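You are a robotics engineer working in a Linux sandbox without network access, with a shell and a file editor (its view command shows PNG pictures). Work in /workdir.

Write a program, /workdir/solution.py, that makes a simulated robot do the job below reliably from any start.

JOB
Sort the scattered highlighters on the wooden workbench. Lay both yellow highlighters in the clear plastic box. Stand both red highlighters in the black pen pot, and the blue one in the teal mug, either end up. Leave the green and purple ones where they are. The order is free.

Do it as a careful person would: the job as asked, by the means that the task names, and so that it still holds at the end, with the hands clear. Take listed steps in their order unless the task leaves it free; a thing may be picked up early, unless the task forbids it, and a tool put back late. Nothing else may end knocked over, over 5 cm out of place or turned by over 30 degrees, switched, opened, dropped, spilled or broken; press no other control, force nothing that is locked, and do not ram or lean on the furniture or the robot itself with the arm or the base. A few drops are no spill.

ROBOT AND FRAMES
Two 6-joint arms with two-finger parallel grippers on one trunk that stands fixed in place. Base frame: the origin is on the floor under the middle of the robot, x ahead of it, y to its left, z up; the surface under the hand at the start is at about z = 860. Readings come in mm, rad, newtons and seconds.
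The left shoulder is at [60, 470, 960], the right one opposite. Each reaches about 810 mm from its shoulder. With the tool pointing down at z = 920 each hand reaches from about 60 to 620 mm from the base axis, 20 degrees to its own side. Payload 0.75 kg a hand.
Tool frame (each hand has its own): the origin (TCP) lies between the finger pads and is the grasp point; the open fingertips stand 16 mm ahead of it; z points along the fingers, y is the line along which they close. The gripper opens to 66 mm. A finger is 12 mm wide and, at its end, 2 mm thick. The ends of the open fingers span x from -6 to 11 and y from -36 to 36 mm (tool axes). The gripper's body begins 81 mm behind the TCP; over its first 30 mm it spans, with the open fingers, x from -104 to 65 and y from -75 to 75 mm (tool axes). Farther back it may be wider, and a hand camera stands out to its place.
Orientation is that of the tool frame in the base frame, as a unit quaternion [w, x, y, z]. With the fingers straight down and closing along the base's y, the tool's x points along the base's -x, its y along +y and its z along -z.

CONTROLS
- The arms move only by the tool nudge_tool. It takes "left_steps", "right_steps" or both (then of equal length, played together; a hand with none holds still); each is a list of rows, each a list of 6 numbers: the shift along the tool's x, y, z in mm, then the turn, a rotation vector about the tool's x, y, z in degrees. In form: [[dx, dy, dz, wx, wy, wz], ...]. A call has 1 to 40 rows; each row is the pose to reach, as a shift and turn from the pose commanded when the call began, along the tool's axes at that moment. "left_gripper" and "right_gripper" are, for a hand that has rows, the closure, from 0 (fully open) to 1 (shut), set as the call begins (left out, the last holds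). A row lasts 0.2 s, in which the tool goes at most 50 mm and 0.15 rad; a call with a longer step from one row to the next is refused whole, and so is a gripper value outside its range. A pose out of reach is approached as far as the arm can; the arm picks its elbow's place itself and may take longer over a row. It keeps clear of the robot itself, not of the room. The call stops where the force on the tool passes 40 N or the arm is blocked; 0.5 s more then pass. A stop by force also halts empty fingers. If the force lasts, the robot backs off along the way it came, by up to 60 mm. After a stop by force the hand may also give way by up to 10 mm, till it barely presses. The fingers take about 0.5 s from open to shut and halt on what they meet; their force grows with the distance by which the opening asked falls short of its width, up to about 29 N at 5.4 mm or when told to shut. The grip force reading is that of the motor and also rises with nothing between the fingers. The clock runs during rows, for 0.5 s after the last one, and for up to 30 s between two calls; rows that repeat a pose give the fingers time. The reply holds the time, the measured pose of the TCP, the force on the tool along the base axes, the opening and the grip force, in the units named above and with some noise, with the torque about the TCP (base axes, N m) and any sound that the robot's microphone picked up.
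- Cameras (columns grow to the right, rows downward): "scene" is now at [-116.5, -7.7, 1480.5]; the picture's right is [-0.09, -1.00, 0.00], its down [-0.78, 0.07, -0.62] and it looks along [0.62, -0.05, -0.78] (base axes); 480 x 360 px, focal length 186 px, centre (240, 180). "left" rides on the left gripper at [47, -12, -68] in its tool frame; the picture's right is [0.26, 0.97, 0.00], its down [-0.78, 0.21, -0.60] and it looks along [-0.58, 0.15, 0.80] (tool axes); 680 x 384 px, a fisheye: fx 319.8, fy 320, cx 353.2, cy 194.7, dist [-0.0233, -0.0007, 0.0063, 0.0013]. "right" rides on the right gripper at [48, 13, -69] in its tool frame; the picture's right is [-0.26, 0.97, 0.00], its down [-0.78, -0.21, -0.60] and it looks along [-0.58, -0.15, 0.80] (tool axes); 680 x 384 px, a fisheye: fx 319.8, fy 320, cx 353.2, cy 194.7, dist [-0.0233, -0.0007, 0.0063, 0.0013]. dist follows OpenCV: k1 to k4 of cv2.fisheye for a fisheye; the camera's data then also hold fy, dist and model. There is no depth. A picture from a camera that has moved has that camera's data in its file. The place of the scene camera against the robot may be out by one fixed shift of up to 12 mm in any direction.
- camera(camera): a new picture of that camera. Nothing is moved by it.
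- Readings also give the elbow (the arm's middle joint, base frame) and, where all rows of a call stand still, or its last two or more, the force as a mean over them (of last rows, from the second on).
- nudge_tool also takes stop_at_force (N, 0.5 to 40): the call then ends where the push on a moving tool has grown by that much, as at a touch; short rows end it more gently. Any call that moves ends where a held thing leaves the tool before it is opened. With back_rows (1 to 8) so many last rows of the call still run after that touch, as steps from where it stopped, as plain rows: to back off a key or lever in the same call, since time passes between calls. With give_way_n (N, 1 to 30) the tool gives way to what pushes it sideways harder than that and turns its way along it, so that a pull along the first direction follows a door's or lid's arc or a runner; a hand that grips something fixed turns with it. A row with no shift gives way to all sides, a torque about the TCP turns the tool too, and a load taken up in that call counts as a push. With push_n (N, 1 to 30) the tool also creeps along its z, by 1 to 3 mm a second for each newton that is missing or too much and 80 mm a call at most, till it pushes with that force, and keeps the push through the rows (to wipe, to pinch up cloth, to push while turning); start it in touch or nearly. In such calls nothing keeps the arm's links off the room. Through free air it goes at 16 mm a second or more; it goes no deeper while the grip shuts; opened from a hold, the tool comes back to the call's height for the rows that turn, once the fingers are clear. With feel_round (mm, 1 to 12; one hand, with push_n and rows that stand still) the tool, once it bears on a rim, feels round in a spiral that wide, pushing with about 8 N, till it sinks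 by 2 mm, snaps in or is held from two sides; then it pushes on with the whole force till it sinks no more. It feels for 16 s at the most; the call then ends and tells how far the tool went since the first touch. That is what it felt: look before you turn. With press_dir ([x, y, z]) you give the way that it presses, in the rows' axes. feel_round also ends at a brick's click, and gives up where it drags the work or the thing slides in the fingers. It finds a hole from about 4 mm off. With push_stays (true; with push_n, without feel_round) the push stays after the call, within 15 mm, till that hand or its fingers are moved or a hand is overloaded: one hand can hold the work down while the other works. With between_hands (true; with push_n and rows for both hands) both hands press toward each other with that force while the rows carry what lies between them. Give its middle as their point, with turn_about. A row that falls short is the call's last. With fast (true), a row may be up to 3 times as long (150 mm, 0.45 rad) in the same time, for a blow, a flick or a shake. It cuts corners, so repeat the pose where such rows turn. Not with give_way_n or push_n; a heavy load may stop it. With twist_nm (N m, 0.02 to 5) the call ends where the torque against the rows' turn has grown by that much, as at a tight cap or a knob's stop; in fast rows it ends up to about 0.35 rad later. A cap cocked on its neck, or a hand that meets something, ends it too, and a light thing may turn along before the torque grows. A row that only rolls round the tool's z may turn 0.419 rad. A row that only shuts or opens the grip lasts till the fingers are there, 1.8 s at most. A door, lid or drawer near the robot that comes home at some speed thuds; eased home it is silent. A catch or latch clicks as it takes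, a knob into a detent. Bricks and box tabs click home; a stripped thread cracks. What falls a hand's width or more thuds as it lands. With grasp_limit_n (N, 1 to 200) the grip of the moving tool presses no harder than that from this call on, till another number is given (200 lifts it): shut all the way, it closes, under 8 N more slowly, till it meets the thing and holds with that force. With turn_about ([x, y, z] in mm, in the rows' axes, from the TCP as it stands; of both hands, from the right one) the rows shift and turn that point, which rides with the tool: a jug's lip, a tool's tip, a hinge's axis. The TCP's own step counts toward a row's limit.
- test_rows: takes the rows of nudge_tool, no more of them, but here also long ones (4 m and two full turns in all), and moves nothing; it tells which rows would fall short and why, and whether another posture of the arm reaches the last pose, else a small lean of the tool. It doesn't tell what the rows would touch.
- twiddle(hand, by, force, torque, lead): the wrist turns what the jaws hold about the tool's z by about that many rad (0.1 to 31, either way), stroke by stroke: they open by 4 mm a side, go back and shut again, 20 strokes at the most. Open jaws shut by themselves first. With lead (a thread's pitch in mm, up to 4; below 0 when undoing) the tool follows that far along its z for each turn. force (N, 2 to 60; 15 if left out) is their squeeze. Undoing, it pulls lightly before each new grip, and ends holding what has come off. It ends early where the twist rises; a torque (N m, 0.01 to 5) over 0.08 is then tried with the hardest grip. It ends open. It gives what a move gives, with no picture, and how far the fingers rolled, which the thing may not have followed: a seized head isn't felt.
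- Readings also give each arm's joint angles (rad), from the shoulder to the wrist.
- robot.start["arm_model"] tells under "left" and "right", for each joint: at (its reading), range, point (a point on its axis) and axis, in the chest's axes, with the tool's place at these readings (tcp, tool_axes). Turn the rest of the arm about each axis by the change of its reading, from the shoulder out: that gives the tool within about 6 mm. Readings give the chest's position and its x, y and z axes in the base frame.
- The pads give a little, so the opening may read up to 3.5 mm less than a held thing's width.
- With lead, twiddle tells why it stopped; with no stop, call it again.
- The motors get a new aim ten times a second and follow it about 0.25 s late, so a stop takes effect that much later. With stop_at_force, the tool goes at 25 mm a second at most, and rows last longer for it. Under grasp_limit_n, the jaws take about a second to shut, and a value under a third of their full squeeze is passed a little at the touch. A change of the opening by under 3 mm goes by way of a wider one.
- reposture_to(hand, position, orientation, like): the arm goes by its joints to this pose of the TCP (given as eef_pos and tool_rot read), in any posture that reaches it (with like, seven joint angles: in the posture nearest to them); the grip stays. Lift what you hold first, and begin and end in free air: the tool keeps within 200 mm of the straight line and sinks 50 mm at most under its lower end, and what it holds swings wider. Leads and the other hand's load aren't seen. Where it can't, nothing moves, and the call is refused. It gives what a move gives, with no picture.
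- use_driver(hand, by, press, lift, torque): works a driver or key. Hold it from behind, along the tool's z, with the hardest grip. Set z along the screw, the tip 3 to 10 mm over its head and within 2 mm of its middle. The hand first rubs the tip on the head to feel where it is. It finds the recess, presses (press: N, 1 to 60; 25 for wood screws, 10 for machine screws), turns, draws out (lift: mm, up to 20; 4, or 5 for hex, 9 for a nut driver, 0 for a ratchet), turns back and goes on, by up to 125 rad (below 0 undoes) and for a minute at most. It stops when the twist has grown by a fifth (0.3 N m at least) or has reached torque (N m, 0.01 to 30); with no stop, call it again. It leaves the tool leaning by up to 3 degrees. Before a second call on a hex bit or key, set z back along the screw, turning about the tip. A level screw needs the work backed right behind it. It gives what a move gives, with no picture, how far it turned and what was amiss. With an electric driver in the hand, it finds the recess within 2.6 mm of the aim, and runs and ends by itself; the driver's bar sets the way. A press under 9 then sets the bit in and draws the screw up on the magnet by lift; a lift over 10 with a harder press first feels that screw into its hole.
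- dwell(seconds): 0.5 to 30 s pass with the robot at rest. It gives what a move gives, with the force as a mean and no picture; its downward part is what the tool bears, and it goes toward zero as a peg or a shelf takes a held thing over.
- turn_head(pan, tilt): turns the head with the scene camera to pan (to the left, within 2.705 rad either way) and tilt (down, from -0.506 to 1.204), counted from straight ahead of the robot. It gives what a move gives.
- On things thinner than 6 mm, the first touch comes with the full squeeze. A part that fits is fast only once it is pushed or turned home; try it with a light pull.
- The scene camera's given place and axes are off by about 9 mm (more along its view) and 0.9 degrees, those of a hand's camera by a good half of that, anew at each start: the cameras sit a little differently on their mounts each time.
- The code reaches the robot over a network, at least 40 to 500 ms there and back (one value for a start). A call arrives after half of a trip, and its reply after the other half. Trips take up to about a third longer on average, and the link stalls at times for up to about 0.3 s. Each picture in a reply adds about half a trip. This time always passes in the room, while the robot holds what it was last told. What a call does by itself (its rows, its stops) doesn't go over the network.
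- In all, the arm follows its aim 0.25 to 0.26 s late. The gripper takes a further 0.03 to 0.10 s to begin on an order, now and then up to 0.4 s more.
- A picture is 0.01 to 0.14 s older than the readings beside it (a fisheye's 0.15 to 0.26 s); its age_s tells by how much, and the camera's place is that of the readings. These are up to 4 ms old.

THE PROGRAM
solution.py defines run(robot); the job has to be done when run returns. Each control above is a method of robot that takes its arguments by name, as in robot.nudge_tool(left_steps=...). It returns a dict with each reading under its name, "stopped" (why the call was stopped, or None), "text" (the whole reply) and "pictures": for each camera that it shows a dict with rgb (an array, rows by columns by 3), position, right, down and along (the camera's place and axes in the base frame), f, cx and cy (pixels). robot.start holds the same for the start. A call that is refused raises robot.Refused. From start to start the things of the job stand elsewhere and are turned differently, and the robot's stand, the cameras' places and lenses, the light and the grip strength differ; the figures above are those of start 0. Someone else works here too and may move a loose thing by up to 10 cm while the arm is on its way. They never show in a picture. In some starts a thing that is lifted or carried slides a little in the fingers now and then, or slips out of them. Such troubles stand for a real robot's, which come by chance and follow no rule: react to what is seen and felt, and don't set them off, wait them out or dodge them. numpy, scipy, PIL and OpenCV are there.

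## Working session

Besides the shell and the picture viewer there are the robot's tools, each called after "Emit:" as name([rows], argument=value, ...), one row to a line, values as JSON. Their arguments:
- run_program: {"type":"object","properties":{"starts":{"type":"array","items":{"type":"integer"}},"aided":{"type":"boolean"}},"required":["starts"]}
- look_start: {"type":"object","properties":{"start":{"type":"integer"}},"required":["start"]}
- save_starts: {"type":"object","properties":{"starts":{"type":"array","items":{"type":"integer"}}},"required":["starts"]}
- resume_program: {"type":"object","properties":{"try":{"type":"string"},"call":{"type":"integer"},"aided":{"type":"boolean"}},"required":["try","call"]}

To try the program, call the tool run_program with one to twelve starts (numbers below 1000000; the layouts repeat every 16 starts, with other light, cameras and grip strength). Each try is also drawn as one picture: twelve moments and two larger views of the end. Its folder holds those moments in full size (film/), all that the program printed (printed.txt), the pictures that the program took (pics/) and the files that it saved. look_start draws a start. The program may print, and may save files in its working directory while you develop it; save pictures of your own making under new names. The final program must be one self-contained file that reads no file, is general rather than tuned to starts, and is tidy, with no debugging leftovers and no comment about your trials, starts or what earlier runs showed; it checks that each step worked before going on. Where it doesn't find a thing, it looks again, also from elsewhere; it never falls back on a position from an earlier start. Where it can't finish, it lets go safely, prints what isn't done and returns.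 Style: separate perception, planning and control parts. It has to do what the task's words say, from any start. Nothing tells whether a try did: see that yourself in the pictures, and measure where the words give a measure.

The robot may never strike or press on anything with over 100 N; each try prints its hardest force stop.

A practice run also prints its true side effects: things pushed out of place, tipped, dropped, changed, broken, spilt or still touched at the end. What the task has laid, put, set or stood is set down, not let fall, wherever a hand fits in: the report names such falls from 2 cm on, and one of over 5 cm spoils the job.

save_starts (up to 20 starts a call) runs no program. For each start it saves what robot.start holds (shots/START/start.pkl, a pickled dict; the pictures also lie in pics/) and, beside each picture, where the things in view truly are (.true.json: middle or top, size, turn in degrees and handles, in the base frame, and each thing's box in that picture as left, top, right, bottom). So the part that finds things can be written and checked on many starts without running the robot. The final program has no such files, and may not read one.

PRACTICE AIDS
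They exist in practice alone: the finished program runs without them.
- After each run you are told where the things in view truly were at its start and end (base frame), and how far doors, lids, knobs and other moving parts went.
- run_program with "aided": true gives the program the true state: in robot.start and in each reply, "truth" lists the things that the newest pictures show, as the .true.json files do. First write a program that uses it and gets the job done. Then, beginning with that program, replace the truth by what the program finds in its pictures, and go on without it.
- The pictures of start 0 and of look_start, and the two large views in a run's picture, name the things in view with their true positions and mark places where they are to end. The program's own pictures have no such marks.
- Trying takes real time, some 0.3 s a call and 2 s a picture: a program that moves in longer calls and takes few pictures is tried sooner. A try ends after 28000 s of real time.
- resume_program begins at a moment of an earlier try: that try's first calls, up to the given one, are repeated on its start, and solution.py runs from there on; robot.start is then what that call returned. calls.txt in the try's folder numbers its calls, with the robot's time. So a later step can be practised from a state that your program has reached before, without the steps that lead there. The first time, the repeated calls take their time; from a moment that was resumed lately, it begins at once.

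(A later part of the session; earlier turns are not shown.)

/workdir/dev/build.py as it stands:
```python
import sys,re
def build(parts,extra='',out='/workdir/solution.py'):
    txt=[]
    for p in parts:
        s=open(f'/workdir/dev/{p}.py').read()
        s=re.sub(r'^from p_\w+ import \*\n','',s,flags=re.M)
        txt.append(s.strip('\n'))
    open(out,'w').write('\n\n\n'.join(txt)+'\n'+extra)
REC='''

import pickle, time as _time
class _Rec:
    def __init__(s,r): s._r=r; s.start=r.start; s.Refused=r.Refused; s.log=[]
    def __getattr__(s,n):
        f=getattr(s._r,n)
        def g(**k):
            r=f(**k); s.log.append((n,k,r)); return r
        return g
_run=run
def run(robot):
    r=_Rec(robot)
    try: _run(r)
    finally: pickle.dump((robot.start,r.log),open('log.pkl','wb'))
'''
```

```bash
cd /workdir/dev && cat p_bench.py p_plan.py
```

```text
from p_cont import *
# ----------------------------------------------------------------------------
# Perception: highlighters lying, held or standing, and the state of the bench
# ----------------------------------------------------------------------------
class Evidence:
    """Scores how well a highlighter of one colour would explain some views."""

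    SEEN = 0.3  # least score of a highlighter that is there

    def __init__(self, views, colour):
        self.views, self.colour = views, colour
        self.images = [np.where(view.mask(colour), 1, np.where(view.hidden, 0, -1)).astype(np.float32)
                       for view in views]

    def score(self, pens, start=-70):
        """From 1 for a highlighter in full view to -1 for bare bench; `start` can cut one end off."""
        on = [(a, b) for a in np.linspace(start, 70, 10) for b in (-4.5, 0, 4.5)]
        off = [(a, b) for a in np.linspace(start, 70, 5) for b in (-10, 10)]
        off += [(a, 0) for a in (75, 78, 82, -75, -78, -82) if a > 0 or start <= -70]
        along, across = np.array(on + off).T
        points, total = pens.points(along), 0
        for view, image in zip(self.views, self.images):
            sideways = unit(np.cross(pens.axis, pens.middle - view.t))[:, None]
            values = view.sample(image, points + across[:, None] * sideways)
            total += values[:, :len(on)].mean(1) - np.maximum(values[:, len(on):], 0).mean(1)
        return total / len(self.views)

    def erase(self, pen):
        """Take out the pixels that this highlighter explains."""
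        points = pen.points(np.linspace(-70, 70, 40))
        for view, image in zip(self.views, self.images):
            radii = view.f[0] * (PEN_RADIUS + 4) / np.linalg.norm(points - view.t, axis=1)
            for pixel, radius in zip(view.pixels(points), radii):
                cv2.circle(image, pixel.round().astype(int).tolist(), int(radius) + 1, 0, -1)

    def _fit(self, make, bounds, first, doubt=lambda x: 0, start=-70):
        x, _ = best_of(lambda x: doubt(x) - self.score(make(x), start), np.array(bounds), first)
        return make(x)[0], self.score(make(x), start)[0]

    def lying(self, centre, span):
        """The best highlighter lying about this point, at its height: (pen, score)."""
        def make(x):
            return Pen(self.colour, centre + x * [1, 1, 0], heading(x[:, 2]))
        return self._fit(make, [[-span, span], [-span, span], [0, np.pi]], 5000)

    def lying_near(self, pen):
        """The best highlighter that lies nearly as this one does: (pen, score)."""
        def make(x):
            return Pen(self.colour, pen.middle + x * [1, 1, 0], heading(pen.place[2] + x[:, 2]))
        return self._fit(make, [[-16, 16], [-16, 16], [-0.2, 0.2]], 1000,
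                         lambda x: ((x / [70, 70, 1]) ** 2).sum(1))

    def standing(self, cup):
        """The best highlighter leaning on a cup's rim, judged by its upper part: (pen, score)."""
        def make(x):
            rim, foot = ((cup.INNER - PEN_RADIUS) * heading(x[:, i]) * x[:, i + 1, None] for i in (0, 2))
            axis = unit(rim + (cup.TOP - cup.FLOOR) * UP - foot)
            foot = foot + cup.foot + (cup.FLOOR - BENCH_Z) * UP
            return Pen(self.colour, foot + axis * PEN_LENGTH / 2, axis)
        return self._fit(make, [[-4, 4], [0, 1.1], [-4, 4], [0, 1]], 3000, start=5)

    def held(self, hold, R, p):
        """The hold, moved in the plane between the fingers if it has slid: (hold, score)."""
        grip = hold.middle - hold.axis * ((hold.middle - 12 * UP) @ hold.axis)

        def slid(x):
            turn = about(1, x[:, 2])
            middle = grip + turned(turn, hold.middle - grip + x[:, :1] * hold.axis)
            return Pen(self.colour, middle + x[:, 1:2] * UP, turn @ hold.axis)

        def cost(x):
            doubt = 0.06 * np.log1p((x / [6, 4, 0.07]) ** 2).sum(1) / len(self.views)
            return doubt - self.score(slid(x).moved(R, p))

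        x, _ = best_of(cost, np.array([[-45, 45], [-12, 8], [-1.2, 1.2]]), 4000)
        return slid(x)[0], self.score(slid(x).moved(R, p))[0]


class Bench:
    """What is known about the containers and the highlighters."""

    CENTRE, SPAN = np.array([560.0, 0.0]), np.array([360.0, 540.0])  # the part within reach
    WANTED = {"yellow": 2, "red": 2, "blue": 1}

    def __init__(self):
        self.box, self.pot, self.mug = self.containers = [Box(), Pot(), Mug()]
        self.home = {"yellow": self.box, "red": self.pot, "blue": self.mug}
        self.pens = []  # those that lie on the bench

    @property
    def found(self):
        return [container for container in self.containers if container.place is not None]

    def obstacles(self):
        return self.found + self.pens + [pen for c in self.found for pen in c.contents]

    def missing(self, colour):
        """How many highlighters of this colour have not been seen in their container."""
        return self.WANTED[colour] - sum(pen.colour == colour for pen in self.home[colour].contents)

    def locate(self, container, view):
        """Look for a container all over the bench; True if it is found."""
        place, score = container.search([view], self.CENTRE, self.SPAN)
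        if score > container.SURE:
            container.move_to(place, view)
        return score > container.SURE

    def track(self, container, view):
        """Look for a container near its last place: "same", "moved" or "hidden"."""
        near, near_score = container.refine([view], container.place, 4)
        place, score = container.search([view], container.place, (130, 130))
        shift = np.linalg.norm(place[:2] - container.place[:2])
        turn = abs(np.sin(place[2] - container.place[2]))
        if score > container.SURE and (shift > 4.5 or turn > 0.06) and score > near_score:
            container.move_to(place, view)
            return "moved"
        return "same" if near_score > 0.7 * container.SURE else "hidden"

    def scan_pens(self, view):
        """Forget target highlighters that are no longer there, and add those that are new."""
        for colour in self.WANTED:
            evidence = Evidence([view], colour)
            self.pens = [pen for pen in self.pens
                         if pen.colour != colour or evidence.score(pen[None])[0] > -0.1]
            for pen in self.obstacles():
                if isinstance(pen, Pen) and pen.colour == colour:
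                    evidence.erase(pen)
            for centre in self._patches(view, evidence.images[0]):
                pen, score = evidence.lying(centre, 60)
                if score > Evidence.SEEN and not any(c.surrounds(pen.middle) for c in self.found):
                    self.pens.append(pen)
                    evidence.erase(pen)

    def _patches(self, view, image):
        """Points on the bench where a patch of the colour shows."""
        _, _, stats, pixels = cv2.connectedComponentsWithStats((image > 0).astype(np.uint8))
        pixels = pixels[1:][stats[1:, cv2.CC_STAT_AREA] > (150 if view.fisheye else 12)]
        points = view.on_level(view.lens_rays(pixels), PEN_Z)
        return points[(np.abs(points[:, :2] - self.CENTRE) < self.SPAN).all(1)]

    def scan_contents(self, container, views):
        """See which highlighters are in a container."""
        container.contents = []
        for colour in ("purple", *self.WANTED):
            evidence = Evidence(views, colour)
            for _ in range(self.WANTED.get(colour, 1)):
                if container is self.box:
                    pen, score = evidence.lying(container.foot + 14 * UP, 42)
                else:
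                    pen, score = evidence.standing(container)
                if score < Evidence.SEEN:
                    break
                container.contents.append(pen)
                evidence.erase(pen)
from p_bench import *
# ----------------------------------------------------------------------------
# Planning: clearances
# ----------------------------------------------------------------------------
PICK_OPENING, HELD_OPENING, BOX_OPENING, CUP_OPENING = 38.0, 15.0, 24.0, 30.0
FAR_AWAY = 45.0  # clearances are not told apart beyond this
PEN_SPINE = np.linspace(-1, 1, 14) * (PEN_LENGTH / 2 - PEN_RADIUS)


def block(*spans):
    return np.array(list(itertools.product(*(np.linspace(*span) for span in spans))))


HAND_BODY = np.concatenate([  # rail, both cameras and the motor, in the tool frame
    block((-27, 27, 3), (-75, 75, 11), (-81, -81, 1)), block((-27, 27, 2), (-75, 75, 5), (-110, -110, 1)),
    block((42, 65, 3), (-22, 22, 3), (-85, -64, 2)), block((-106, -45, 4), (-22, 22, 3), (-135, -86, 2)),
    block((-28, 28, 2), (-28, 28, 2), (-165, -140, 2)), block((-38, 38, 2), (-38, 38, 2), (-240, -190, 2))])


def finger_points(opening):
    points = []
    for z in np.linspace(16, -72, 10):
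        wide, thick = np.interp(z, [-54, 16], [29, 7]), np.interp(z, [-44, 16], [23, 2])
        outline = [(-wide, 0), (-wide, thick), (0, thick), (wide, thick), (wide, 0)]
        points += [(x, side * (opening / 2 + y), z) for x, y in outline for side in (-1, 1)]
    return np.array(points)


def hand_points(opening):
    return np.concatenate([finger_points(opening), HAND_BODY])


def carried(points, R, p):
    """Points of the tool frame in the room, for a stack of tool poses."""
    return points @ inverted(R) + p[..., None, :]


def clearance(points, things):
    """For each candidate (first axis), the least distance of its points to the things."""
    points = points.reshape(len(points), -1, 3)
    low = points[..., 2] < BENCH_Z + PEN_LENGTH + FAR_AWAY
    near = points[low]
    least = np.full(len(near), FAR_AWAY)
    for thing in things:
        centre, size = (thing.middle, 75) if isinstance(thing, Pen) else (thing.foot + 50 * UP, 120)
        close = ((near - centre) ** 2).sum(1) < (size + FAR_AWAY) ** 2
        least[close] = np.minimum(least[close], thing.distance(near[close]))
    distance = np.full(low.shape, FAR_AWAY)
    distance[low] = least
    return distance.min(1)


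def lowest(points):
    return points[..., 2].reshape(len(points), -1).min(1)


# ----------------------------------------------------------------------------
# Planning: grasps and placements
# ----------------------------------------------------------------------------
INFEASIBLE = 100.0


def wanting(value, need, like):
    """Cost of a margin: none from `like` on, 4 at `need`, and infeasible below."""
    return 4 * (np.maximum(like - value, 0) / (like - need)) ** 2 + INFEASIBLE * (value < need)


def sign_of(value):
    return np.where(value < 0, -1.0, 1.0)


def tool_for(hold, pen, approach):
    """The tool pose that brings the held highlighter to `pen`, the fingers coming along `approach`."""
    def frame(axis, toward):
        normal = unit(toward - (toward * axis).sum(-1, keepdims=True) * axis)
        return np.stack([axis, normal, np.cross(axis, normal)], -1)

    R = frame(pen.axis, approach) @ inverted(frame(hold.axis, UP))
    return R, pen.middle - turned(R, hold.middle)


def from_above(axis, roll):
    """Downward, then rolled about a level axis."""
    return np.sin(roll)[..., None] * np.cross(UP, axis) - np.cos(roll)[..., None] * UP


class Pick:
    """Ways to grip a lying highlighter. Poses: hover, near, grasp, lifted.

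    The hold is the highlighter in the tool frame, its axis toward the end that the fingers lean to.
    """

    # which end, which way round the tool, its lean, grip behind the middle, roll about the axis
    BOUNDS = np.array([[-1, 1], [-1, 1], [0, 0.72], [-15, 56], [-0.3, 0.3]])

    def __init__(self, pen, obstacles):
        self.pen = pen
        self.obstacles = [thing for thing in obstacles if thing is not pen]

    def hold(self, x):
        _, flip, lean, behind, _ = x.T
        axis = flat(sign_of(flip) * np.cos(lean), np.sin(lean))
        deep = 16 - PEN_RADIUS * (1 - np.sin(lean)) / np.cos(lean)  # with a fingertip on the bench
        return Pen(self.pen.colour, flat(0 * deep, deep) + behind[:, None] * axis, axis)

    def poses(self, x):
        hold = self.hold(x)
        axis = sign_of(x[:, :1]) * self.pen.axis
        R, p = tool_for(hold, Pen(None, self.pen.middle, axis), from_above(axis, x[:, 4]))
        back = np.where(x[:, 1:2] < 0, -R[..., 2], UP)  # keeps it in the hand camera's view
        p = np.stack([p + 75 * back, p + 26 * back, p, p + 45 * UP], 1)
        return np.repeat(R[:, None], 4, 1), p

    def cost(self, x, R, p):
        _, _, lean, behind, roll = x.T
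        hand = carried(hand_points(PICK_OPENING), R[:, :3], p[:, :3])
        body = carried(HAND_BODY, R[:, 2], p[:, 2])
        return (wanting(clearance(hand, self.obstacles), 1, 14) + wanting(lowest(body) - BENCH_Z, 9, 24)
                + (lean / 0.55) ** 4 + (roll / 0.1) ** 2 + (np.maximum(behind - 46, 0) / 7) ** 2)


class Lay:
    """Ways to lay a held highlighter in the box. Poses: from above the rim down to the floor."""

    # which way round, along, across, turn, roll, height over the floor; at the top, more turn and roll
    BOUNDS = np.array([[-1, 1], [-12, 12], [-35, 35], [-0.6, 0.6], [-0.6, 0.6], [3, 40],
                       [-0.3, 0.3], [-0.5, 0.5]])
    SHARES = np.array([1, 0.7, 0.35, 0])
    OPENING = BOX_OPENING

    def __init__(self, box, obstacles):
        self.box = box
        self.pens = [thing for thing in obstacles if isinstance(thing, Pen)]
        self.walls = [thing for thing in obstacles if not isinstance(thing, Pen)]

    def pen(self, x):
        way, along, across, turn, _, height, more_turn, _ = x.T[..., None]
        box, floor = self.box, self.box.FLOOR + PEN_RADIUS + height
        inward = 1 - 0.5 * self.SHARES
        middle = np.stack([along * inward, across * inward,
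                           floor + (box.TOP + 24 - floor) * self.SHARES - BENCH_Z], -1)
        axis = sign_of(way)[..., None] * heading(box.place[2] + turn + more_turn * self.SHARES)
        return Pen(None, box.foot + turned(about(2, box.place[2]), middle), axis)

    def poses(self, x, hold):
        pen = self.pen(x)
        return tool_for(hold[:, None], pen, from_above(pen.axis, x[:, 4:5] + x[:, 7:8] * self.SHARES))

    def cost(self, x, R, p):
        spine = self.pen(x).points(PEN_SPINE)
        hand = carried(hand_points(self.OPENING), R, p)
        at_rim = spine[:, 1] * [1, 1, 0] + (self.box.TOP - 3) * UP
        return (wanting(clearance(at_rim, [self.box]) - PEN_RADIUS, 3, 14)
                + wanting(clearance(spine[:, 2:], [self.box]) - PEN_RADIUS, -2, 5) / 2
                + wanting(clearance(spine[:, 3], self.pens) - PEN_RADIUS, -1, 3)
                + wanting(clearance(hand, self.walls), 2, 13)
                + wanting(clearance(hand[:, 3], self.pens), -2, 3) / 2
                + wanting(lowest(hand[:, 3]) - self.box.FLOOR, 0, 3)
                + (x[:, 5] / 9) ** 2 + (np.maximum(x[:, 5] - 17, 0) / 4) ** 2)


class Stand:
    """Ways to stand a held highlighter in a cup. Poses: from above the rim down to the floor."""

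    # the fingers' azimuth; the foot ahead of and beside the centre; lean ahead and aside; height
    BOUNDS = np.array([[-np.pi, np.pi], [-24, 24], [-24, 24], [-0.25, 0.25], [-0.15, 0.15], [3, 40]])
    SHARES = np.array([1, 0.65, 0.3, 0])
    OPENING = CUP_OPENING

    def __init__(self, cup, obstacles, leave_room):
        self.cup, self.leave_room = cup, leave_room
        self.pens = [thing for thing in obstacles if isinstance(thing, Pen)]
        self.walls = [thing for thing in obstacles if not isinstance(thing, Pen)]

    def pen(self, x):
        forward = heading(x[:, :1])
        sideways = np.cross(UP, forward)
        _, ahead, beside, lean_ahead, lean_aside, height = x.T[..., None, None]
        axis = -unit(UP + lean_ahead * forward + lean_aside * sideways)
        floor = self.cup.FLOOR + height
        rise = floor + (self.cup.TOP + 20 - floor) * self.SHARES[:, None] - BENCH_Z
        foot = self.cup.foot + ahead * forward + beside * sideways + rise * UP
        return Pen(None, foot - axis * PEN_LENGTH / 2, axis + 0 * foot)

    def poses(self, x, hold):
        return tool_for(hold[:, None], self.pen(x), heading(x[:, :1]))

    def cost(self, x, R, p):
        _, ahead, beside, lean_ahead, lean_aside, height = x.T
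        spine = self.pen(x).points(PEN_SPINE)
        hand = carried(hand_points(self.OPENING), R, p)
        cost = (wanting(clearance(spine[:, 1:], [self.cup]) - PEN_RADIUS, 3, 18)
                + wanting(clearance(spine, self.pens) - PEN_RADIUS, -4, 10)
                + wanting(clearance(hand, self.walls), 5, 20)
                + wanting(clearance(hand, self.pens), -3, 8)
                + wanting(lowest(hand) - BENCH_Z, 20, 70)
                + (height / 8) ** 2 + (lean_aside / 0.1) ** 2 + (lean_ahead / 0.2) ** 2)
        if self.leave_room:  # it is to come to rest against the far wall
            cost += ((ahead - 11) / 3) ** 2 + (beside / 4) ** 2 + ((lean_ahead - 0.12) / 0.025) ** 2
        return cost


class Rest:
    """Ways to lay a held highlighter on the bench, where it can be gripped anew."""

    # x, y, azimuth, roll
    BOUNDS = np.array([[270, 480], [-300, 300], [-np.pi, np.pi], [-0.35, 0.35]])
    RISES = np.array([60, 25, 4])
    OPENING = BOX_OPENING

    def __init__(self, near, obstacles):
        self.near, self.obstacles = near, obstacles

    def pen(self, x):
        middle = (x[:, :3] * [1, 1, 0])[:, None] + (PEN_Z + self.RISES[:, None]) * UP
        return Pen(None, middle, heading(x[:, 2:3]) + 0 * middle)

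    def poses(self, x, hold):
        pen = self.pen(x)
        return tool_for(hold[:, None], pen, from_above(pen.axis, x[:, 3:4]))

    def cost(self, x, R, p):
        hand = carried(hand_points(self.OPENING), R, p)
        return (wanting(clearance(self.pen(x).points(PEN_SPINE), self.obstacles), 10, FAR_AWAY)
                + wanting(clearance(hand, self.obstacles), 3, 20)
                + wanting(lowest(hand) - BENCH_Z, -12, 2)
                + ((x[:, :2] - self.near) ** 2).sum(1) / 70 ** 2 + 2 * np.cos(x[:, 2]) ** 2
                + (x[:, 3] / 0.15) ** 2)


def stage_costs(model, stages):
    """Summed cost of stages (kind, parameters, poses); clearances are reckoned only within reach."""
    cost = 0
    for _, _, poses in stages:
        q = model.joints(*poses)
        swing = np.abs(np.diff(q, axis=1)).max((1, 2))
        cost = cost + wanting(model.reserve(q).min(1), 0, 0.3) + wanting(-swing, -0.7, -0.35)
    worthwhile = np.argsort(cost)[:700]
    worthwhile = worthwhile[cost[worthwhile] < INFEASIBLE]
    total = cost + 20 * INFEASIBLE
    if len(worthwhile):
        total[worthwhile] = cost[worthwhile] + sum(
            kind.cost(x[worthwhile], R[worthwhile], p[worthwhile]) for kind, x, (R, p) in stages)
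    return total


def plan_transfer(model, pick, place):
    """The grip that suits both picking up and putting down: (cost, parameters of the pick)."""
    cut = len(pick.BOUNDS)

    def cost(x):
        grip, rest = x[:, :cut], x[:, cut:]
        return stage_costs(model, [(pick, grip, pick.poses(grip)),
                                   (place, rest, place.poses(rest, pick.hold(grip)))])

    x, least = best_of(cost, np.concatenate([pick.BOUNDS, place.BOUNDS]), 30000, 10)
    return least, x[:, :cut]


def plan_place(model, place, hold):
    """How to put down what is held so: (cost, parameters)."""
    def cost(x):
        return stage_costs(model, [(place, x, place.poses(x, hold[None]))])

    x, least = best_of(cost, place.BOUNDS, 12000, 10)
    return least, x


# ----------------------------------------------------------------------------
# Planning: viewpoints and routes
# ----------------------------------------------------------------------------
HAND_CAMERA = np.array([47.0, 0.0, -69.0])


def plan_view(model, target):
    """Joints from which the hand camera looks steeply down on a point, past the fingertips."""
    def pose(x):
        azimuth, lean, roll, distance = x.T
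        sight = about(2, azimuth) @ about(1, np.pi - lean)
        R = sight @ about(2, roll) @ about(1, 0.36)
        return R, target - distance[:, None] * sight[..., 2] - R @ HAND_CAMERA

    def cost(x):
        R, p = pose(x)
        return (wanting(model.reserve(model.joints(R, p)), 0, 0.3)
                + wanting(lowest(carried(hand_points(66), R, p)) - BENCH_Z, 175, 195)
                + (x[:, 1] / 0.25) ** 2 + ((x[:, 3] - 270) / 70) ** 2)

    x, least = best_of(cost, np.array([[-np.pi, np.pi], [0, 1.1], [-np.pi, np.pi], [220, 520]]), 2500)
    return least, model.joints(*pose(x))[0]


def plan_route(model, start, goal, obstacles, opening, hold=None):
    """Joint waypoints to the goal; on the way the shoulder lifts the arm as far as is needed."""
    points = hand_points(opening)
    if hold is not None:
        points = np.concatenate([points, hold.points(1.1 * PEN_SPINE)])
    lifts = block((0, 0.48, 7), (0, 0.48, 7))
    first, last = (q - lift[:, None] * np.eye(6)[1] for q, lift in zip((start, goal), lifts.T))
    ends = np.concatenate([np.linspace(start, first, 4, axis=1)[:, 1:],
                           np.linspace(goal, last, 4, axis=1)[:, 1:]], 1)
    ends = carried(points, *model.pose(ends))
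    between = carried(points, *model.pose(np.linspace(first, last, 24, axis=1)))
    cost = (wanting(clearance(between, obstacles), 8, 40) + wanting(clearance(ends, obstacles), 0, 12)
            + wanting(lowest(between) - BENCH_Z, 10, 50) + 7 * lifts.sum(1))
    best = cost.argmin()
    return [first[best], last[best], goal]
```

```bash
cd /workdir/dev && cat p_arm.py p_job.py mk.py; grep -n "REC" -A32 build.py | head -70
```

```text
from p_kin import *
# ----------------------------------------------------------------------------
# Control: moving one arm
# ----------------------------------------------------------------------------
FULL_OPENING = 66.0
BRISK, STEADY, GENTLE = 32.0, 14.0, 6.0  # mm a row


class Stopped(Exception):
    """A move ended early, or a step did not turn out as it should."""


class Arm:
    """Drives an arm along joint paths and makes up for its joints' friction and sag."""

    FRICTION = np.array([2.5, 16.0, 6.5, 4.0, 4.0, 4.5]) / 1000  # half the dead band (rad)

    def __init__(self, robot, side):
        self.robot, self.side = robot, side
        self.model = ArmModel(robot.start, side)
        self._read(robot.start)
        self.command = self.q.copy()
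        self.command_known = False
        self.way = np.zeros(6)  # the direction in which each joint last moved
        self.sag = np.array([0.0, 20.0, 6.0, 0.0, 0.0, 0.0]) / 1000

    def _read(self, reply):
        self.q = self.model.read_joints(from_quaternion(reply[self.side + "_tool_rot"]),
                                        np.array(reply[self.side + "_eef_pos"], float))
        self.opening = reply[self.side + "_gripper_width"]

    @property
    def pose(self):
        return self.model.pose(self.q)

    @property
    def holds_pen(self):
        return 6 < self.opening < 21

    def anchor(self):
        """Give an absolute command near the present pose, since rows count from the command."""
        if not self.command_known:
            R, p = self.model.read_pose(self.command)
            x, y, z, w = Rotation.from_matrix(R).as_quat().tolist()
            like = np.insert(self.model.sign * self.command, 2, 0).tolist()
            self._read(self.robot.reposture_to(hand=self.side, position=p.tolist(),
                                               orientation=[w, x, y, z], like=like))
            self.command_known = True

    def _divide(self, path, step, turn):
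        """The path after its first point, cut so that no piece is longer than these."""
        pieces = []
        for a, b in zip(path, path[1:]):
            R, p = self.model.read_pose(np.linspace(a, b, 9))
            shift = np.linalg.norm(np.diff(p, axis=0), axis=1).max() / step
            swing = np.linalg.norm(rot_vector(inverted(R[:-1]) @ R[1:]), axis=1).max() / turn
            pieces += list(np.linspace(a, b, int(8 * max(shift, swing)) + 2)[1:])
        return pieces

    def _play(self, commands, **options):
        for first in range(0, len(commands), 40):
            batch = np.array(commands[first:first + 40])
            R0, p0 = self.model.read_pose(self.command)
            R, p = self.model.read_pose(batch)
            rows = np.c_[(p - p0) @ R0, np.degrees(rot_vector(R0.T @ R))]
            reply = self.robot.nudge_tool(**{self.side + "_steps": rows.tolist()}, **options)
            self._read(reply)
            self.command = batch[-1]
            if reply["stopped"]:
                self.command, self.command_known = self.q - self.sag, False
                self.way = np.zeros(6)
                raise Stopped(f"the {self.side} arm stopped: {reply['stopped']}")

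    def _closure(self, opening):
        return {} if opening is None else {self.side + "_gripper": 1 - opening / FULL_OPENING}

    def follow(self, path, speed=BRISK, opening=None, touching=False):
        """Move through these joint readings; `touching` if the move may end in contact."""
        commands, last = [self.command], self.q
        for q in self._divide([self.q, *path], speed, speed / 280):
            moves = np.abs(q - last) > 0.001
            self.way = np.where(moves, np.sign(q - last), self.way)
            last = np.where(moves, q, last)
            commands.append(q - self.sag + self.FRICTION * self.way)
        self._play(self._divide(commands, 47, 0.14) + commands[-1:], **self._closure(opening))
        if not touching:
            self.sag = self.q - self.command + self.FRICTION * self.way

    def settle(self, q, tolerance=2.5):
        """Correct what is left between the joints and their goal."""
        for _ in range(3):
            if np.linalg.norm(self.model.pose(q)[1] - self.pose[1]) > tolerance:
                self.follow([q], GENTLE)

    def grip(self, opening):
        self._play([self.command] * 4, **self._closure(opening))
from p_plan import *
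from p_arm import *
# ----------------------------------------------------------------------------
# Control: the job
# ----------------------------------------------------------------------------
PARKED = (220, 370, 1100, 0, 0)  # x, y, z, azimuth and tilt of the left tool; the right is mirrored
SURVEY = [(260, 130, 1080, 0, -10), (330, 200, 1060, -60, 0), (400, 200, 1060, -110, -10),
          (430, 130, 1070, -35, 10), (420, 150, 1070, 30, -20), (330, 100, 1060, 90, -30),
          (330, 60, 1060, 45, -10), (330, 170, 1010, 80, -35)]
HEAD_TILT = 0.6
MOST_TRANSFERS = 16


def note(*a):
    print(*[np.round(x, 2).tolist() if isinstance(x, (np.ndarray, float, np.floating)) else x for x in a], file=NOTES, flush=True)


NOTES = open("notes.txt", "w")


class Job:
    def __init__(self, robot):
        self.robot = robot
        self.arms = [Arm(robot, side) for side in SIDES]
        self.calibration = Calibration({arm.side: arm.model for arm in self.arms})
        self.bench = Bench()

    # -- looking and moving ---------------------------------------------------
    def look(self, arm=None):
        """A view from this arm's camera, or from the scene camera."""
        name = arm.side if arm else "scene"
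        picture = self.robot.camera(camera=name)["pictures"][name]
        note("  pic", len(self.robot.log) - 1, name)
        return self.calibration.view(name, picture, arm.q if arm else None)

    def travel(self, arm, goal, opening=None, hold=None):
        route = plan_route(arm.model, arm.q, goal, self.bench.obstacles(),
                           max(arm.opening, opening or 0), hold)
        arm.follow(route, BRISK, opening)

    def visit(self, arm, x, y, z, azimuth, tilt):
        mirror = arm.model.outward
        goal = arm.model.joints(tool_down(mirror * azimuth, tilt), np.array([x, mirror * y, z]))
        self.travel(arm, goal, FULL_OPENING)

    def park(self, arm):
        self.visit(arm, *PARKED)
        arm.anchor()

    def look_down_on(self, target, arms):
        """A view of a point from above, by whichever arm sees it best: (arm, view)."""
        _, goal, arm = min(((*plan_view(arm.model, target), arm) for arm in arms), key=lambda a: a[0])
        self.travel(arm, goal, FULL_OPENING)
        return arm, self.look(arm)

    # -- getting to know the bench ----------------------------------------------
    def survey(self):
        """Calibrate arms and cameras, and find the containers and the highlighters."""
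        self.robot.turn_head(pan=0, tilt=HEAD_TILT)
        for arm in self.arms:
            arm.anchor()
            self.park(arm)
        scene = self.look()
        for container in self.bench.containers:
            self.bench.locate(container, scene)
        pens = [pen for pen in whole_pens(scene)
                if not any(c.surrounds(pen.middle) for c in self.bench.found)]
        views = {"scene": [scene]}
        for arm in self.arms:
            views[arm.side] = []
            for pose in SURVEY:
                self.visit(arm, *pose)
                views[arm.side].append(self.look(arm))
            self.park(arm)
        self.bench.pens, agreement = self.calibration.fit(views, pens)
        note("agreement", agreement, [(p.colour, p.place.round(1).tolist()) for p in self.bench.pens])
        scene = self.look()
        for container in self.bench.containers:
            note(container.NAME, self.bench.locate(container, scene), container.place)
        self.inspect(self.bench.box, self.arms)

    def inspect(self, container, arms):
        """Look into a container, and leave the hands parked."""
        arm, view = self.look_down_on(container.foot + 50 * UP, arms)
        self.park(arm)
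        scene = self.look()
        self.watch_containers(scene)
        self.bench.scan_contents(container, [view] if container is self.bench.box else [view, scene])
        note("contents", container.NAME, [(p.colour, p.middle.round().tolist(), p.axis.round(2).tolist()) for p in container.contents])
        self.bench.scan_pens(scene)

    def watch_containers(self, scene):
        """Follow all containers in a scene view; the outcome for each of them."""
        outcome = {c: self.bench.track(c, scene) for c in self.bench.found}
        note("  track", [(o, c.place.round(2).tolist()) if o == "moved" else o for c, o in outcome.items()])
        return outcome

    # -- moving one highlighter -------------------------------------------------
    def placement(self, container, colour, without=None):
        obstacles = [thing for thing in self.bench.obstacles() if thing is not without]
        if container is None:
            return Rest(np.array([370, 0.3 * self.bench.home[colour].place[1]]), obstacles)
        if container is self.bench.box:
            return Lay(container, obstacles)
        return Stand(container, obstacles, leave_room=self.bench.missing(colour) > 1)

    def choose(self, pen):
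        """Arm, grip and destination: the container, or a better place on the bench (None)."""
        pick = Pick(pen, self.bench.obstacles())
        for container in (self.bench.home[pen.colour], None):
            place = self.placement(container, pen.colour, pen)
            cost, grip, arm = min(((*plan_transfer(arm.model, pick, place), arm) for arm in self.arms),
                                  key=lambda plan: plan[0])
            note("plan", pen.colour, pen.place, arm.side, cost, grip)
            if cost < INFEASIBLE:
                return arm, grip, container
        return None

    def fetch(self, arm, pen, grip):
        """Pick up a highlighter, looking again on the way down; returns the hold."""
        def waypoints():
            R, p = Pick(pen, []).poses(grip)
            p[0, 2] -= 2.5 * UP  # so that the fingertips rest on the bench
            return arm.model.joints(R[0], p[0])

        self.travel(arm, waypoints()[0], PICK_OPENING)
        for step in (1, 2):
            if "moved" in self.watch_containers(self.look()).values():
                raise Stopped("a container has been moved")
            seen, score = Evidence([self.look(arm)], pen.colour).lying_near(pen)
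            note("  pen", score, seen.middle - pen.middle, pen.offset(seen))
            if score < Evidence.SEEN:
                raise Stopped(f"the {pen.colour} highlighter is no longer where it was")
            pen.middle, pen.axis = seen.middle, seen.axis
            arm.follow([waypoints()[step]], STEADY if step == 1 else GENTLE, touching=step == 2)
        z0 = arm.pose[1] - arm.model.pose(waypoints()[2])[1]
        arm.grip(0)
        R, p = arm.pose
        hold = pen.moved(R.T, -R.T @ p)
        note("  grip", z0, arm.opening, hold.middle, hold.axis, Pick(pen, []).hold(grip).middle)
        hold = Pen(pen.colour, hold.middle * [1, 0, 1], hold.axis * [1, 0, 1] * np.sign(grip[0, 0]))
        if not arm.holds_pen:
            raise Stopped(f"the fingers missed the {pen.colour} highlighter")
        self.bench.pens.remove(pen)
        arm.follow([waypoints()[3]], STEADY)
        return hold

    def deliver(self, arm, hold, container):
        """Carry the held highlighter to its place, check everything there, and put it down."""
        for attempt in range(6):
            place = self.placement(container, hold.colour)
            cost, x = plan_place(arm.model, place, hold)
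            note("place", cost, x)
            if cost >= INFEASIBLE:
                raise Stopped(f"the {hold.colour} highlighter can't be put there as it is held")
            R, p = place.poses(x, hold[None])
            way = arm.model.joints(R[0], p[0])
            self.travel(arm, way[0], hold=hold)
            arm.settle(way[0])
            if not arm.holds_pen:
                raise Stopped(f"the {hold.colour} highlighter has slipped out")
            scene = self.look()
            seen, score = Evidence([scene, self.look(arm)], hold.colour).held(hold, *arm.pose)
            note("  held", arm.opening, score, seen.middle - hold.middle, seen.axis - hold.axis, hold.offset(seen))
            moved = "moved" in self.watch_containers(scene).values()
            if hold.offset(seen) > 7:
                hold = seen
            elif not moved:
                break
        arm.follow(way[1:2], GENTLE)
        self.watch_containers(self.look())
        arm.follow(way[2:], GENTLE, touching=True)
        note("  down", arm.pose[1] - p[0, -1])
        self.watch_containers(self.look())
        self.look(arm)
        arm.grip(place.OPENING)
        if isinstance(place, Stand):
            back = unit(UP - R[0, -1, :, 2])
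            way = arm.model.joints(R[0, [-1, -1]], p[0, -1] + np.outer([70, 0], back))
        arm.follow(way[-2::-1], STEADY)

    def back_off(self, arm):
        """Lift the hand clear of whatever it is near."""
        arm.follow([arm.q - [0, 0.15, 0, 0, 0, 0]], STEADY)

    def transfer(self, pen):
        plan = self.choose(pen)
        if plan is None:
            self.bench.pens.remove(pen)
            return
        arm, grip, container = plan
        try:
            self.deliver(arm, self.fetch(arm, pen, grip), container)
        except Stopped as trouble:
            print(trouble)
            note("TROUBLE", str(trouble), arm.opening)
            self.look(arm)
            self.back_off(arm)
        self.inspect(self.bench.home[pen.colour], [arm])

    def run(self):
        self.survey()
        for _ in range(MOST_TRANSFERS):
            loose = [pen for pen in self.bench.pens if pen.colour in Bench.WANTED]
            if not loose:
                break
            self.transfer(min(loose, key=lambda pen: list(Bench.WANTED).index(pen.colour)))
        print({colour: self.bench.missing(colour) for colour in Bench.WANTED})


def run(robot):
    Job(robot).run()
from build import *
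build(['p_geom','p_kin','p_view','p_calib','p_cont','p_bench','p_plan','p_arm','p_job'],REC)
9:REC='''
10-
11-import pickle, time as _time
12-class _Rec:
13-    def __init__(s,r): s._r=r; s.start=r.start; s.Refused=r.Refused; s.log=[]
14-    def __getattr__(s,n):
15-        f=getattr(s._r,n)
16-        def g(**k):
17-            r=f(**k); s.log.append((n,k,r)); return r
18-        return g
19-_run=run
20-def run(robot):
21-    r=_Rec(robot)
22-    try: _run(r)
23-    finally: pickle.dump((robot.start,r.log),open('log.pkl','wb'))
24-'''
```

```bash
cd /workdir/dev && python mk.py && cd .. && python -c "import ast;ast.parse(open('solution.py').read())" && ls runs | tail -5
```

```text
005_start3
005_start4
005_start7
005_start8
005_start9
```

Emit:
run_program(starts=[0,2], aided=true)

```text
start 0: the program ran to its end; ended at 360 s after 193 calls; force stops 1, the hardest at 40 N; side effects: none; picture: runs/006_start0/film.png
truly, at the start (base frame, mm): highlighter middle [426.0, -16.0, 867.0], turned 5.0 degrees; plastic box middle [588.0, -6.0, 893.0], turned -90.0 degrees; highlighter middle [353.0, -26.0, 867.0], turned 5.0 degrees; highlighter middle [394.0, 174.0, 867.0], turned -5.0 degrees; pen pot middle [579.0, 260.0, 909.0], turned 163.0 degrees; highlighter middle [475.0, 164.0, 867.0], turned 5.0 degrees; highlighter middle [470.0, -176.0, 867.0], turned -10.0 degrees; mug middle [575.0, -285.0, 907.0], turned 39.0 degrees; highlighter cap middle [346.0, 29.0, 870.0], turned 5.0 degrees; highlighter cap middle [423.0, 40.0, 870.0], turned 5.0 degrees; highlighter cap middle [397.0, 230.0, 870.0], turned -5.0 degrees; highlighter cap middle [477.0, -121.0, 870.0], turned -10.0 degrees; highlighter cap middle [473.0, 220.0,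 870.0], turned 5.0 degrees; highlighter middle [581.0, -19.0, 871.0], turned -102.0 degrees
truly, at the end (base frame, mm): highlighter middle [577.0, 11.0, 871.0], turned 0.0 degrees; plastic box middle [586.0, -2.0, 893.0], turned -91.0 degrees; highlighter middle [593.0, -38.0, 871.0], turned -16.0 degrees; highlighter middle [573.0, 265.0, 944.0], turned 103.0 degrees; pen pot middle [579.0, 260.0, 909.0], turned 163.0 degrees; highlighter middle [582.0, 237.0, 928.0], turned -142.0 degrees; highlighter middle [554.0, -295.0, 947.0], turned -169.0 degrees; mug middle [575.0, -285.0, 907.0], turned 40.0 degrees; highlighter cap middle [554.0, -298.0, 891.0], turned -169.0 degrees; highlighter cap middle [581.0, 228.0, 983.0], turned -142.0 degrees
the right arm stopped: stopped in row 1 (right hand): the force on the tool passed its limit at 40 N (the readings are from after the stop); the commanded pose is now the measured one
{'yellow': 0, 'red': 0, 'blue': 0}

start 2: the program ran to its end; ended at 328 s after 172 calls; force stops 2, the hardest at 40 N; side effects: none; picture: runs/006_start2/film.png
truly, at the start (base frame, mm): highlighter middle [376.0, -66.0, 867.0], turned 5.0 degrees; plastic box middle [556.0, -87.0, 893.0], turned -84.0 degrees; highlighter middle [303.0, -76.0, 867.0], turned 5.0 degrees; highlighter middle [344.0, 124.0, 867.0], turned -5.0 degrees; pen pot middle [523.0, 161.0, 909.0], turned -55.0 degrees; highlighter middle [425.0, 114.0, 867.0], turned 5.0 degrees; highlighter middle [420.0, -226.0, 867.0], turned -10.0 degrees; mug middle [690.0, -227.0, 907.0], turned -170.0 degrees; highlighter cap middle [296.0, -21.0, 870.0], turned 5.0 degrees; highlighter cap middle [427.0, -171.0, 870.0], turned -10.0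 degrees; highlighter cap middle [347.0, 180.0, 870.0], turned -5.0 degrees; highlighter cap middle [373.0, -10.0, 870.0], turned 5.0 degrees; highlighter cap middle [423.0, 170.0, 870.0], turned 5.0 degrees; highlighter middle [550.0, -101.0, 871.0], turned -97.0 degrees; highlighter cap middle [605.0, -105.0, 874.0], turned -97.0 degrees
truly, at the end (base frame, mm): highlighter middle [548.0, -55.0, 871.0], turned 84.0 degrees; plastic box middle [556.0, -87.0, 893.0], turned -84.0 degrees; highlighter middle [547.0, -72.0, 871.0], turned -100.0 degrees; highlighter middle [525.0, 178.0, 944.0], turned 39.0 degrees; pen pot middle [523.0, 161.0, 909.0], turned -55.0 degrees; highlighter middle [545.0, 161.0, 928.0], turned -52.0 degrees; highlighter middle [422.0, -227.0, 867.0], turned -9.0 degrees; mug middle [690.0, -227.0, 907.0], turned -170.0 degrees; highlighter cap middle [428.0, -172.0, 869.0], turned -9.0 degrees; highlighter cap middle [554.0, 159.0, 983.0], turned -52.0 degrees
the right arm stopped: stopped in row 1 (right hand): the force on the tool passed its limit at 40 N (the readings are from after the stop); the commanded pose is now the measured one
the right arm stopped: stopped in row 1 (right hand): the force on the tool passed its limit at 40 N (the readings are from after the stop); the commanded pose is now the measured one
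{'yellow': 0, 'red': 0, 'blue': 1}
```

```bash
cd /workdir/runs && cat 006_start0/notes.txt | grep -v "pic " | cut -c1-260; ls 006_start0
```

```text
agreement 0.81 [('red', [481.2, 169.0, -1.5]), ('red', [401.4, 179.2, -1.6]), ('yellow', [430.9, -11.1, 1.6]), ('yellow', [358.7, -21.3, 1.7]), ('blue', [478.5, -173.2, 1.4]), ('green', [928.8, -120.4, -2.6]), ('green', [789.6, 46.8, 2.5])]
plastic box True [593.5, -7.5, 0.0]
pen pot True [584.0, 256.5, 0.0]
mug True [566.5, -302.5, 0.0]
  track ['same', 'same', 'same']
contents plastic box [('purple', [597.0, -25.0, 874.0], [-0.98, 0.21, 0.0])]
plan yellow [430.9, -11.14, 1.64] right 8.27 [[0.99, -0.86, 0.42, 31.83, -0.02]]
  track ['same', 'same', 'hidden']
  pen 0.800000011920929 [-1.0, 12.51, 0.0] 12.57
  track ['same', 'same', 'hidden']
  pen 0.800000011920929 [-0.2, 2.07, 0.0] 2.09
  grip [1.47, -0.34, 4.54] 12.2 [-26.56, 2.21, 25.35] [-0.91, 0.01, 0.42] [[-29.03, 0.0, 24.53]]
place 6.46 [[0.17, -0.23, 23.87, 0.18, 0.43, 14.17, 0.27, 0.33]]
  held 11.8 0.4099999964237213 [8.65, 0.0, -5.17] [-0.01, 0.0, -0.03] 10.55
  track ['same', 'same', 'same']
place 9.31 [[0.3, -0.04, 13.29, -0.02, 0.49, 15.67, 0.09, 0.32]]
  held 11.8 0.36000001430511475 [0.09, 0.0, -1.36] [0.0, 0.0, 0.01] 1.77
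  track ['same', 'same', 'hidden']
  track ['same', 'same', 'same']
  down [-0.63, -1.31, 0.55]
  track ['same', 'same', 'same']
  track ['same', 'same', 'same']
contents plastic box [('purple', [594.0, -24.0, 874.0], [-0.98, 0.18, 0.0]), ('yellow', [592.0, 5.0, 874.0], [-1.0, 0.0, 0.0])]
plan yellow [358.71, -21.29, 1.67] left 8.59 [[-0.6, 0.38, 0.54, 26.25, 0.01]]
  track ['same', 'same', 'same']
  pen 0.9399999976158142 [-0.71, 1.12, 0.0] 1.67
  track ['same', 'same', 'same']
  pen 0.8999999761581421 [0.03, 0.01, 0.0] 0.07
  grip [-0.96, 0.29, -0.31] 14.7 [23.96, -3.24, 22.54] [-0.86, 0.0, -0.51] [[22.56, 0.0, 25.44]]
place 8.89 [[0.43, 0.26, -18.1, -0.27, -0.35, 19.13, -0.13, -0.14]]
  held 14.7 0.49000000953674316 [4.24, 0.0, 0.58] [0.02, 0.0, -0.04] 6.51
  track ['same', 'same', 'same']
  track ['same', 'same', 'same']
  down [0.44, -0.89, -1.46]
  track ['same', 'same', 'same']
  track ['same', 'same', 'same']
contents plastic box [('purple', [595.0, -25.0, 874.0], [-0.98, 0.21, 0.0]), ('yellow', [591.0, 8.0, 874.0], [-1.0, 0.04, 0.0]), ('yellow', [593.0, -39.0, 874.0], [-0.98, 0.2, 0.0])]
plan red [481.24, 168.99, -1.51] left 5.11 [[0.6, 0.07, 0.15, 48.14, 0.14]]
  track ['same', 'hidden', 'same']
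  pen 0.699999988079071 [-1.31, 2.64, 0.0] 3.29
  track ['same', 'same', 'same']
  pen 0.6000000238418579 [-0.01, -0.35, 0.0] 0.35
  grip [1.28, -0.48, 2.18] 15.9 [46.74, 0.56, 15.06] [0.99, 0.0, 0.15] [[47.59, 0.0, 17.22]]
place 1.94 [[-1.45, 9.83, -0.04, 0.11, 0.0, 3.74]]
  held 14.7 0.5699999928474426 [-2.11, 0.0, 1.84] [-0.0, 0.0, 0.03] 4.47
  track ['same', 'same', 'same']
  track ['same', 'same', 'same']
  down [-0.04, 1.35, 0.6]
  track ['same', 'same', 'same']
  track ['same', 'same', 'same']
contents pen pot [('red', [590.0, 233.0, 935.0], [-0.03, -0.19, 0.98])]
plan red [401.42, 179.23, -1.64] left 0.23 [[-0.1, 0.51, 0.27, 46.57, -0.0]]
  track ['same', 'hidden', 'same']
  pen 0.699999988079071 [-0.05, 0.03, 0.0] 0.06
  track ['same', 'same', 'same']
  pen 0.6100000143051147 [1.68, -1.39, 0.0] 4.68
  grip [0.08, 0.66, -0.16] 11.3 [45.2, -1.36, 20.13] [-0.96, 0.0, -0.27] [[44.88, 0.0, 23.1]]
place 0.18 [[-0.91, -10.36, 0.15, 0.03, 0.0, 3.0]]
  held 11.3 0.4699999988079071 [0.81, 0.0, 2.5] [-0.02, 0.0, 0.05] 6.13
  track ['same', 'same', 'same']
  track ['same', 'same', 'same']
  down [-1.47, -0.98, -0.66]
  track ['same', 'same', 'same']
  track ['same', 'same', 'same']
contents pen pot [('red', [591.0, 231.0, 935.0], [-0.07, -0.19, 0.98]), ('red', [587.0, 264.0, 935.0], [-0.18, -0.04, 0.98])]
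plan blue [478.48, -173.18, 1.41] right 0.48 [[0.99, 0.54, 0.0, 47.82, -0.02]]
  track ['same', 'same', 'hidden']
  pen 0.5 [-0.4, 0.25, 0.0] 0.81
  track ['same', 'same', 'hidden']
  pen 0.5 [-0.87, -1.58, 0.0] 1.86
TROUBLE the right arm stopped: stopped in row 1 (right hand): the force on the tool passed its limit at 40 N (the readings are from after the stop); the commanded pose is now the measured one 19.7
  track ['same', 'same', 'same']
contents mug []
plan blue [477.21, -174.51, 1.4] right 0.57 [[0.74, 0.67, 0.02, 47.85, -0.03]]
  track ['same', 'same', 'hidden']
  pen 0.5 [-0.11, 0.04, 0.0] 0.21
  track ['same', 'same', 'hidden']
  pen 0.5 [-0.87, -0.33, 0.0] 1.2
  grip [0.28, 0.53, 4.89] 11.2 [44.4, 3.79, 12.32] [1.0, 0.0, 0.03] [[47.84, 0.0, 9.95]]
place 0.48 [[1.3, -11.59, -0.03, 0.01, 0.0, 3.57]]
  held 11.2 0.25 [13.11, 0.0, -0.95] [-0.0, 0.0, 0.01] 13.23
  track ['same', 'same', 'same']
place 0.14 [[0.97, 0.21, 4.82, -0.0, -0.0, 3.0]]
  held 11.2 0.4000000059604645 [4.93, 0.0, 0.13] [0.0, 0.0, -0.01] 4.97
  track ['same', 'same', 'same']
  track ['same', 'same', 'same']
  down [0.12, 0.58, 0.35]
  track ['same', 'same', ('moved', [570.5, -288.5, 0.0])]
  track ['same', 'same', ('moved', [568.0, -302.5, 0.0])]
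contents mug [('blue', [561.0, -299.0, 939.0], [-0.1, 0.06, 0.99])]
calls.txt
film
film.png
log.pkl
notes.txt
pics
printed.txt
solution.py
```

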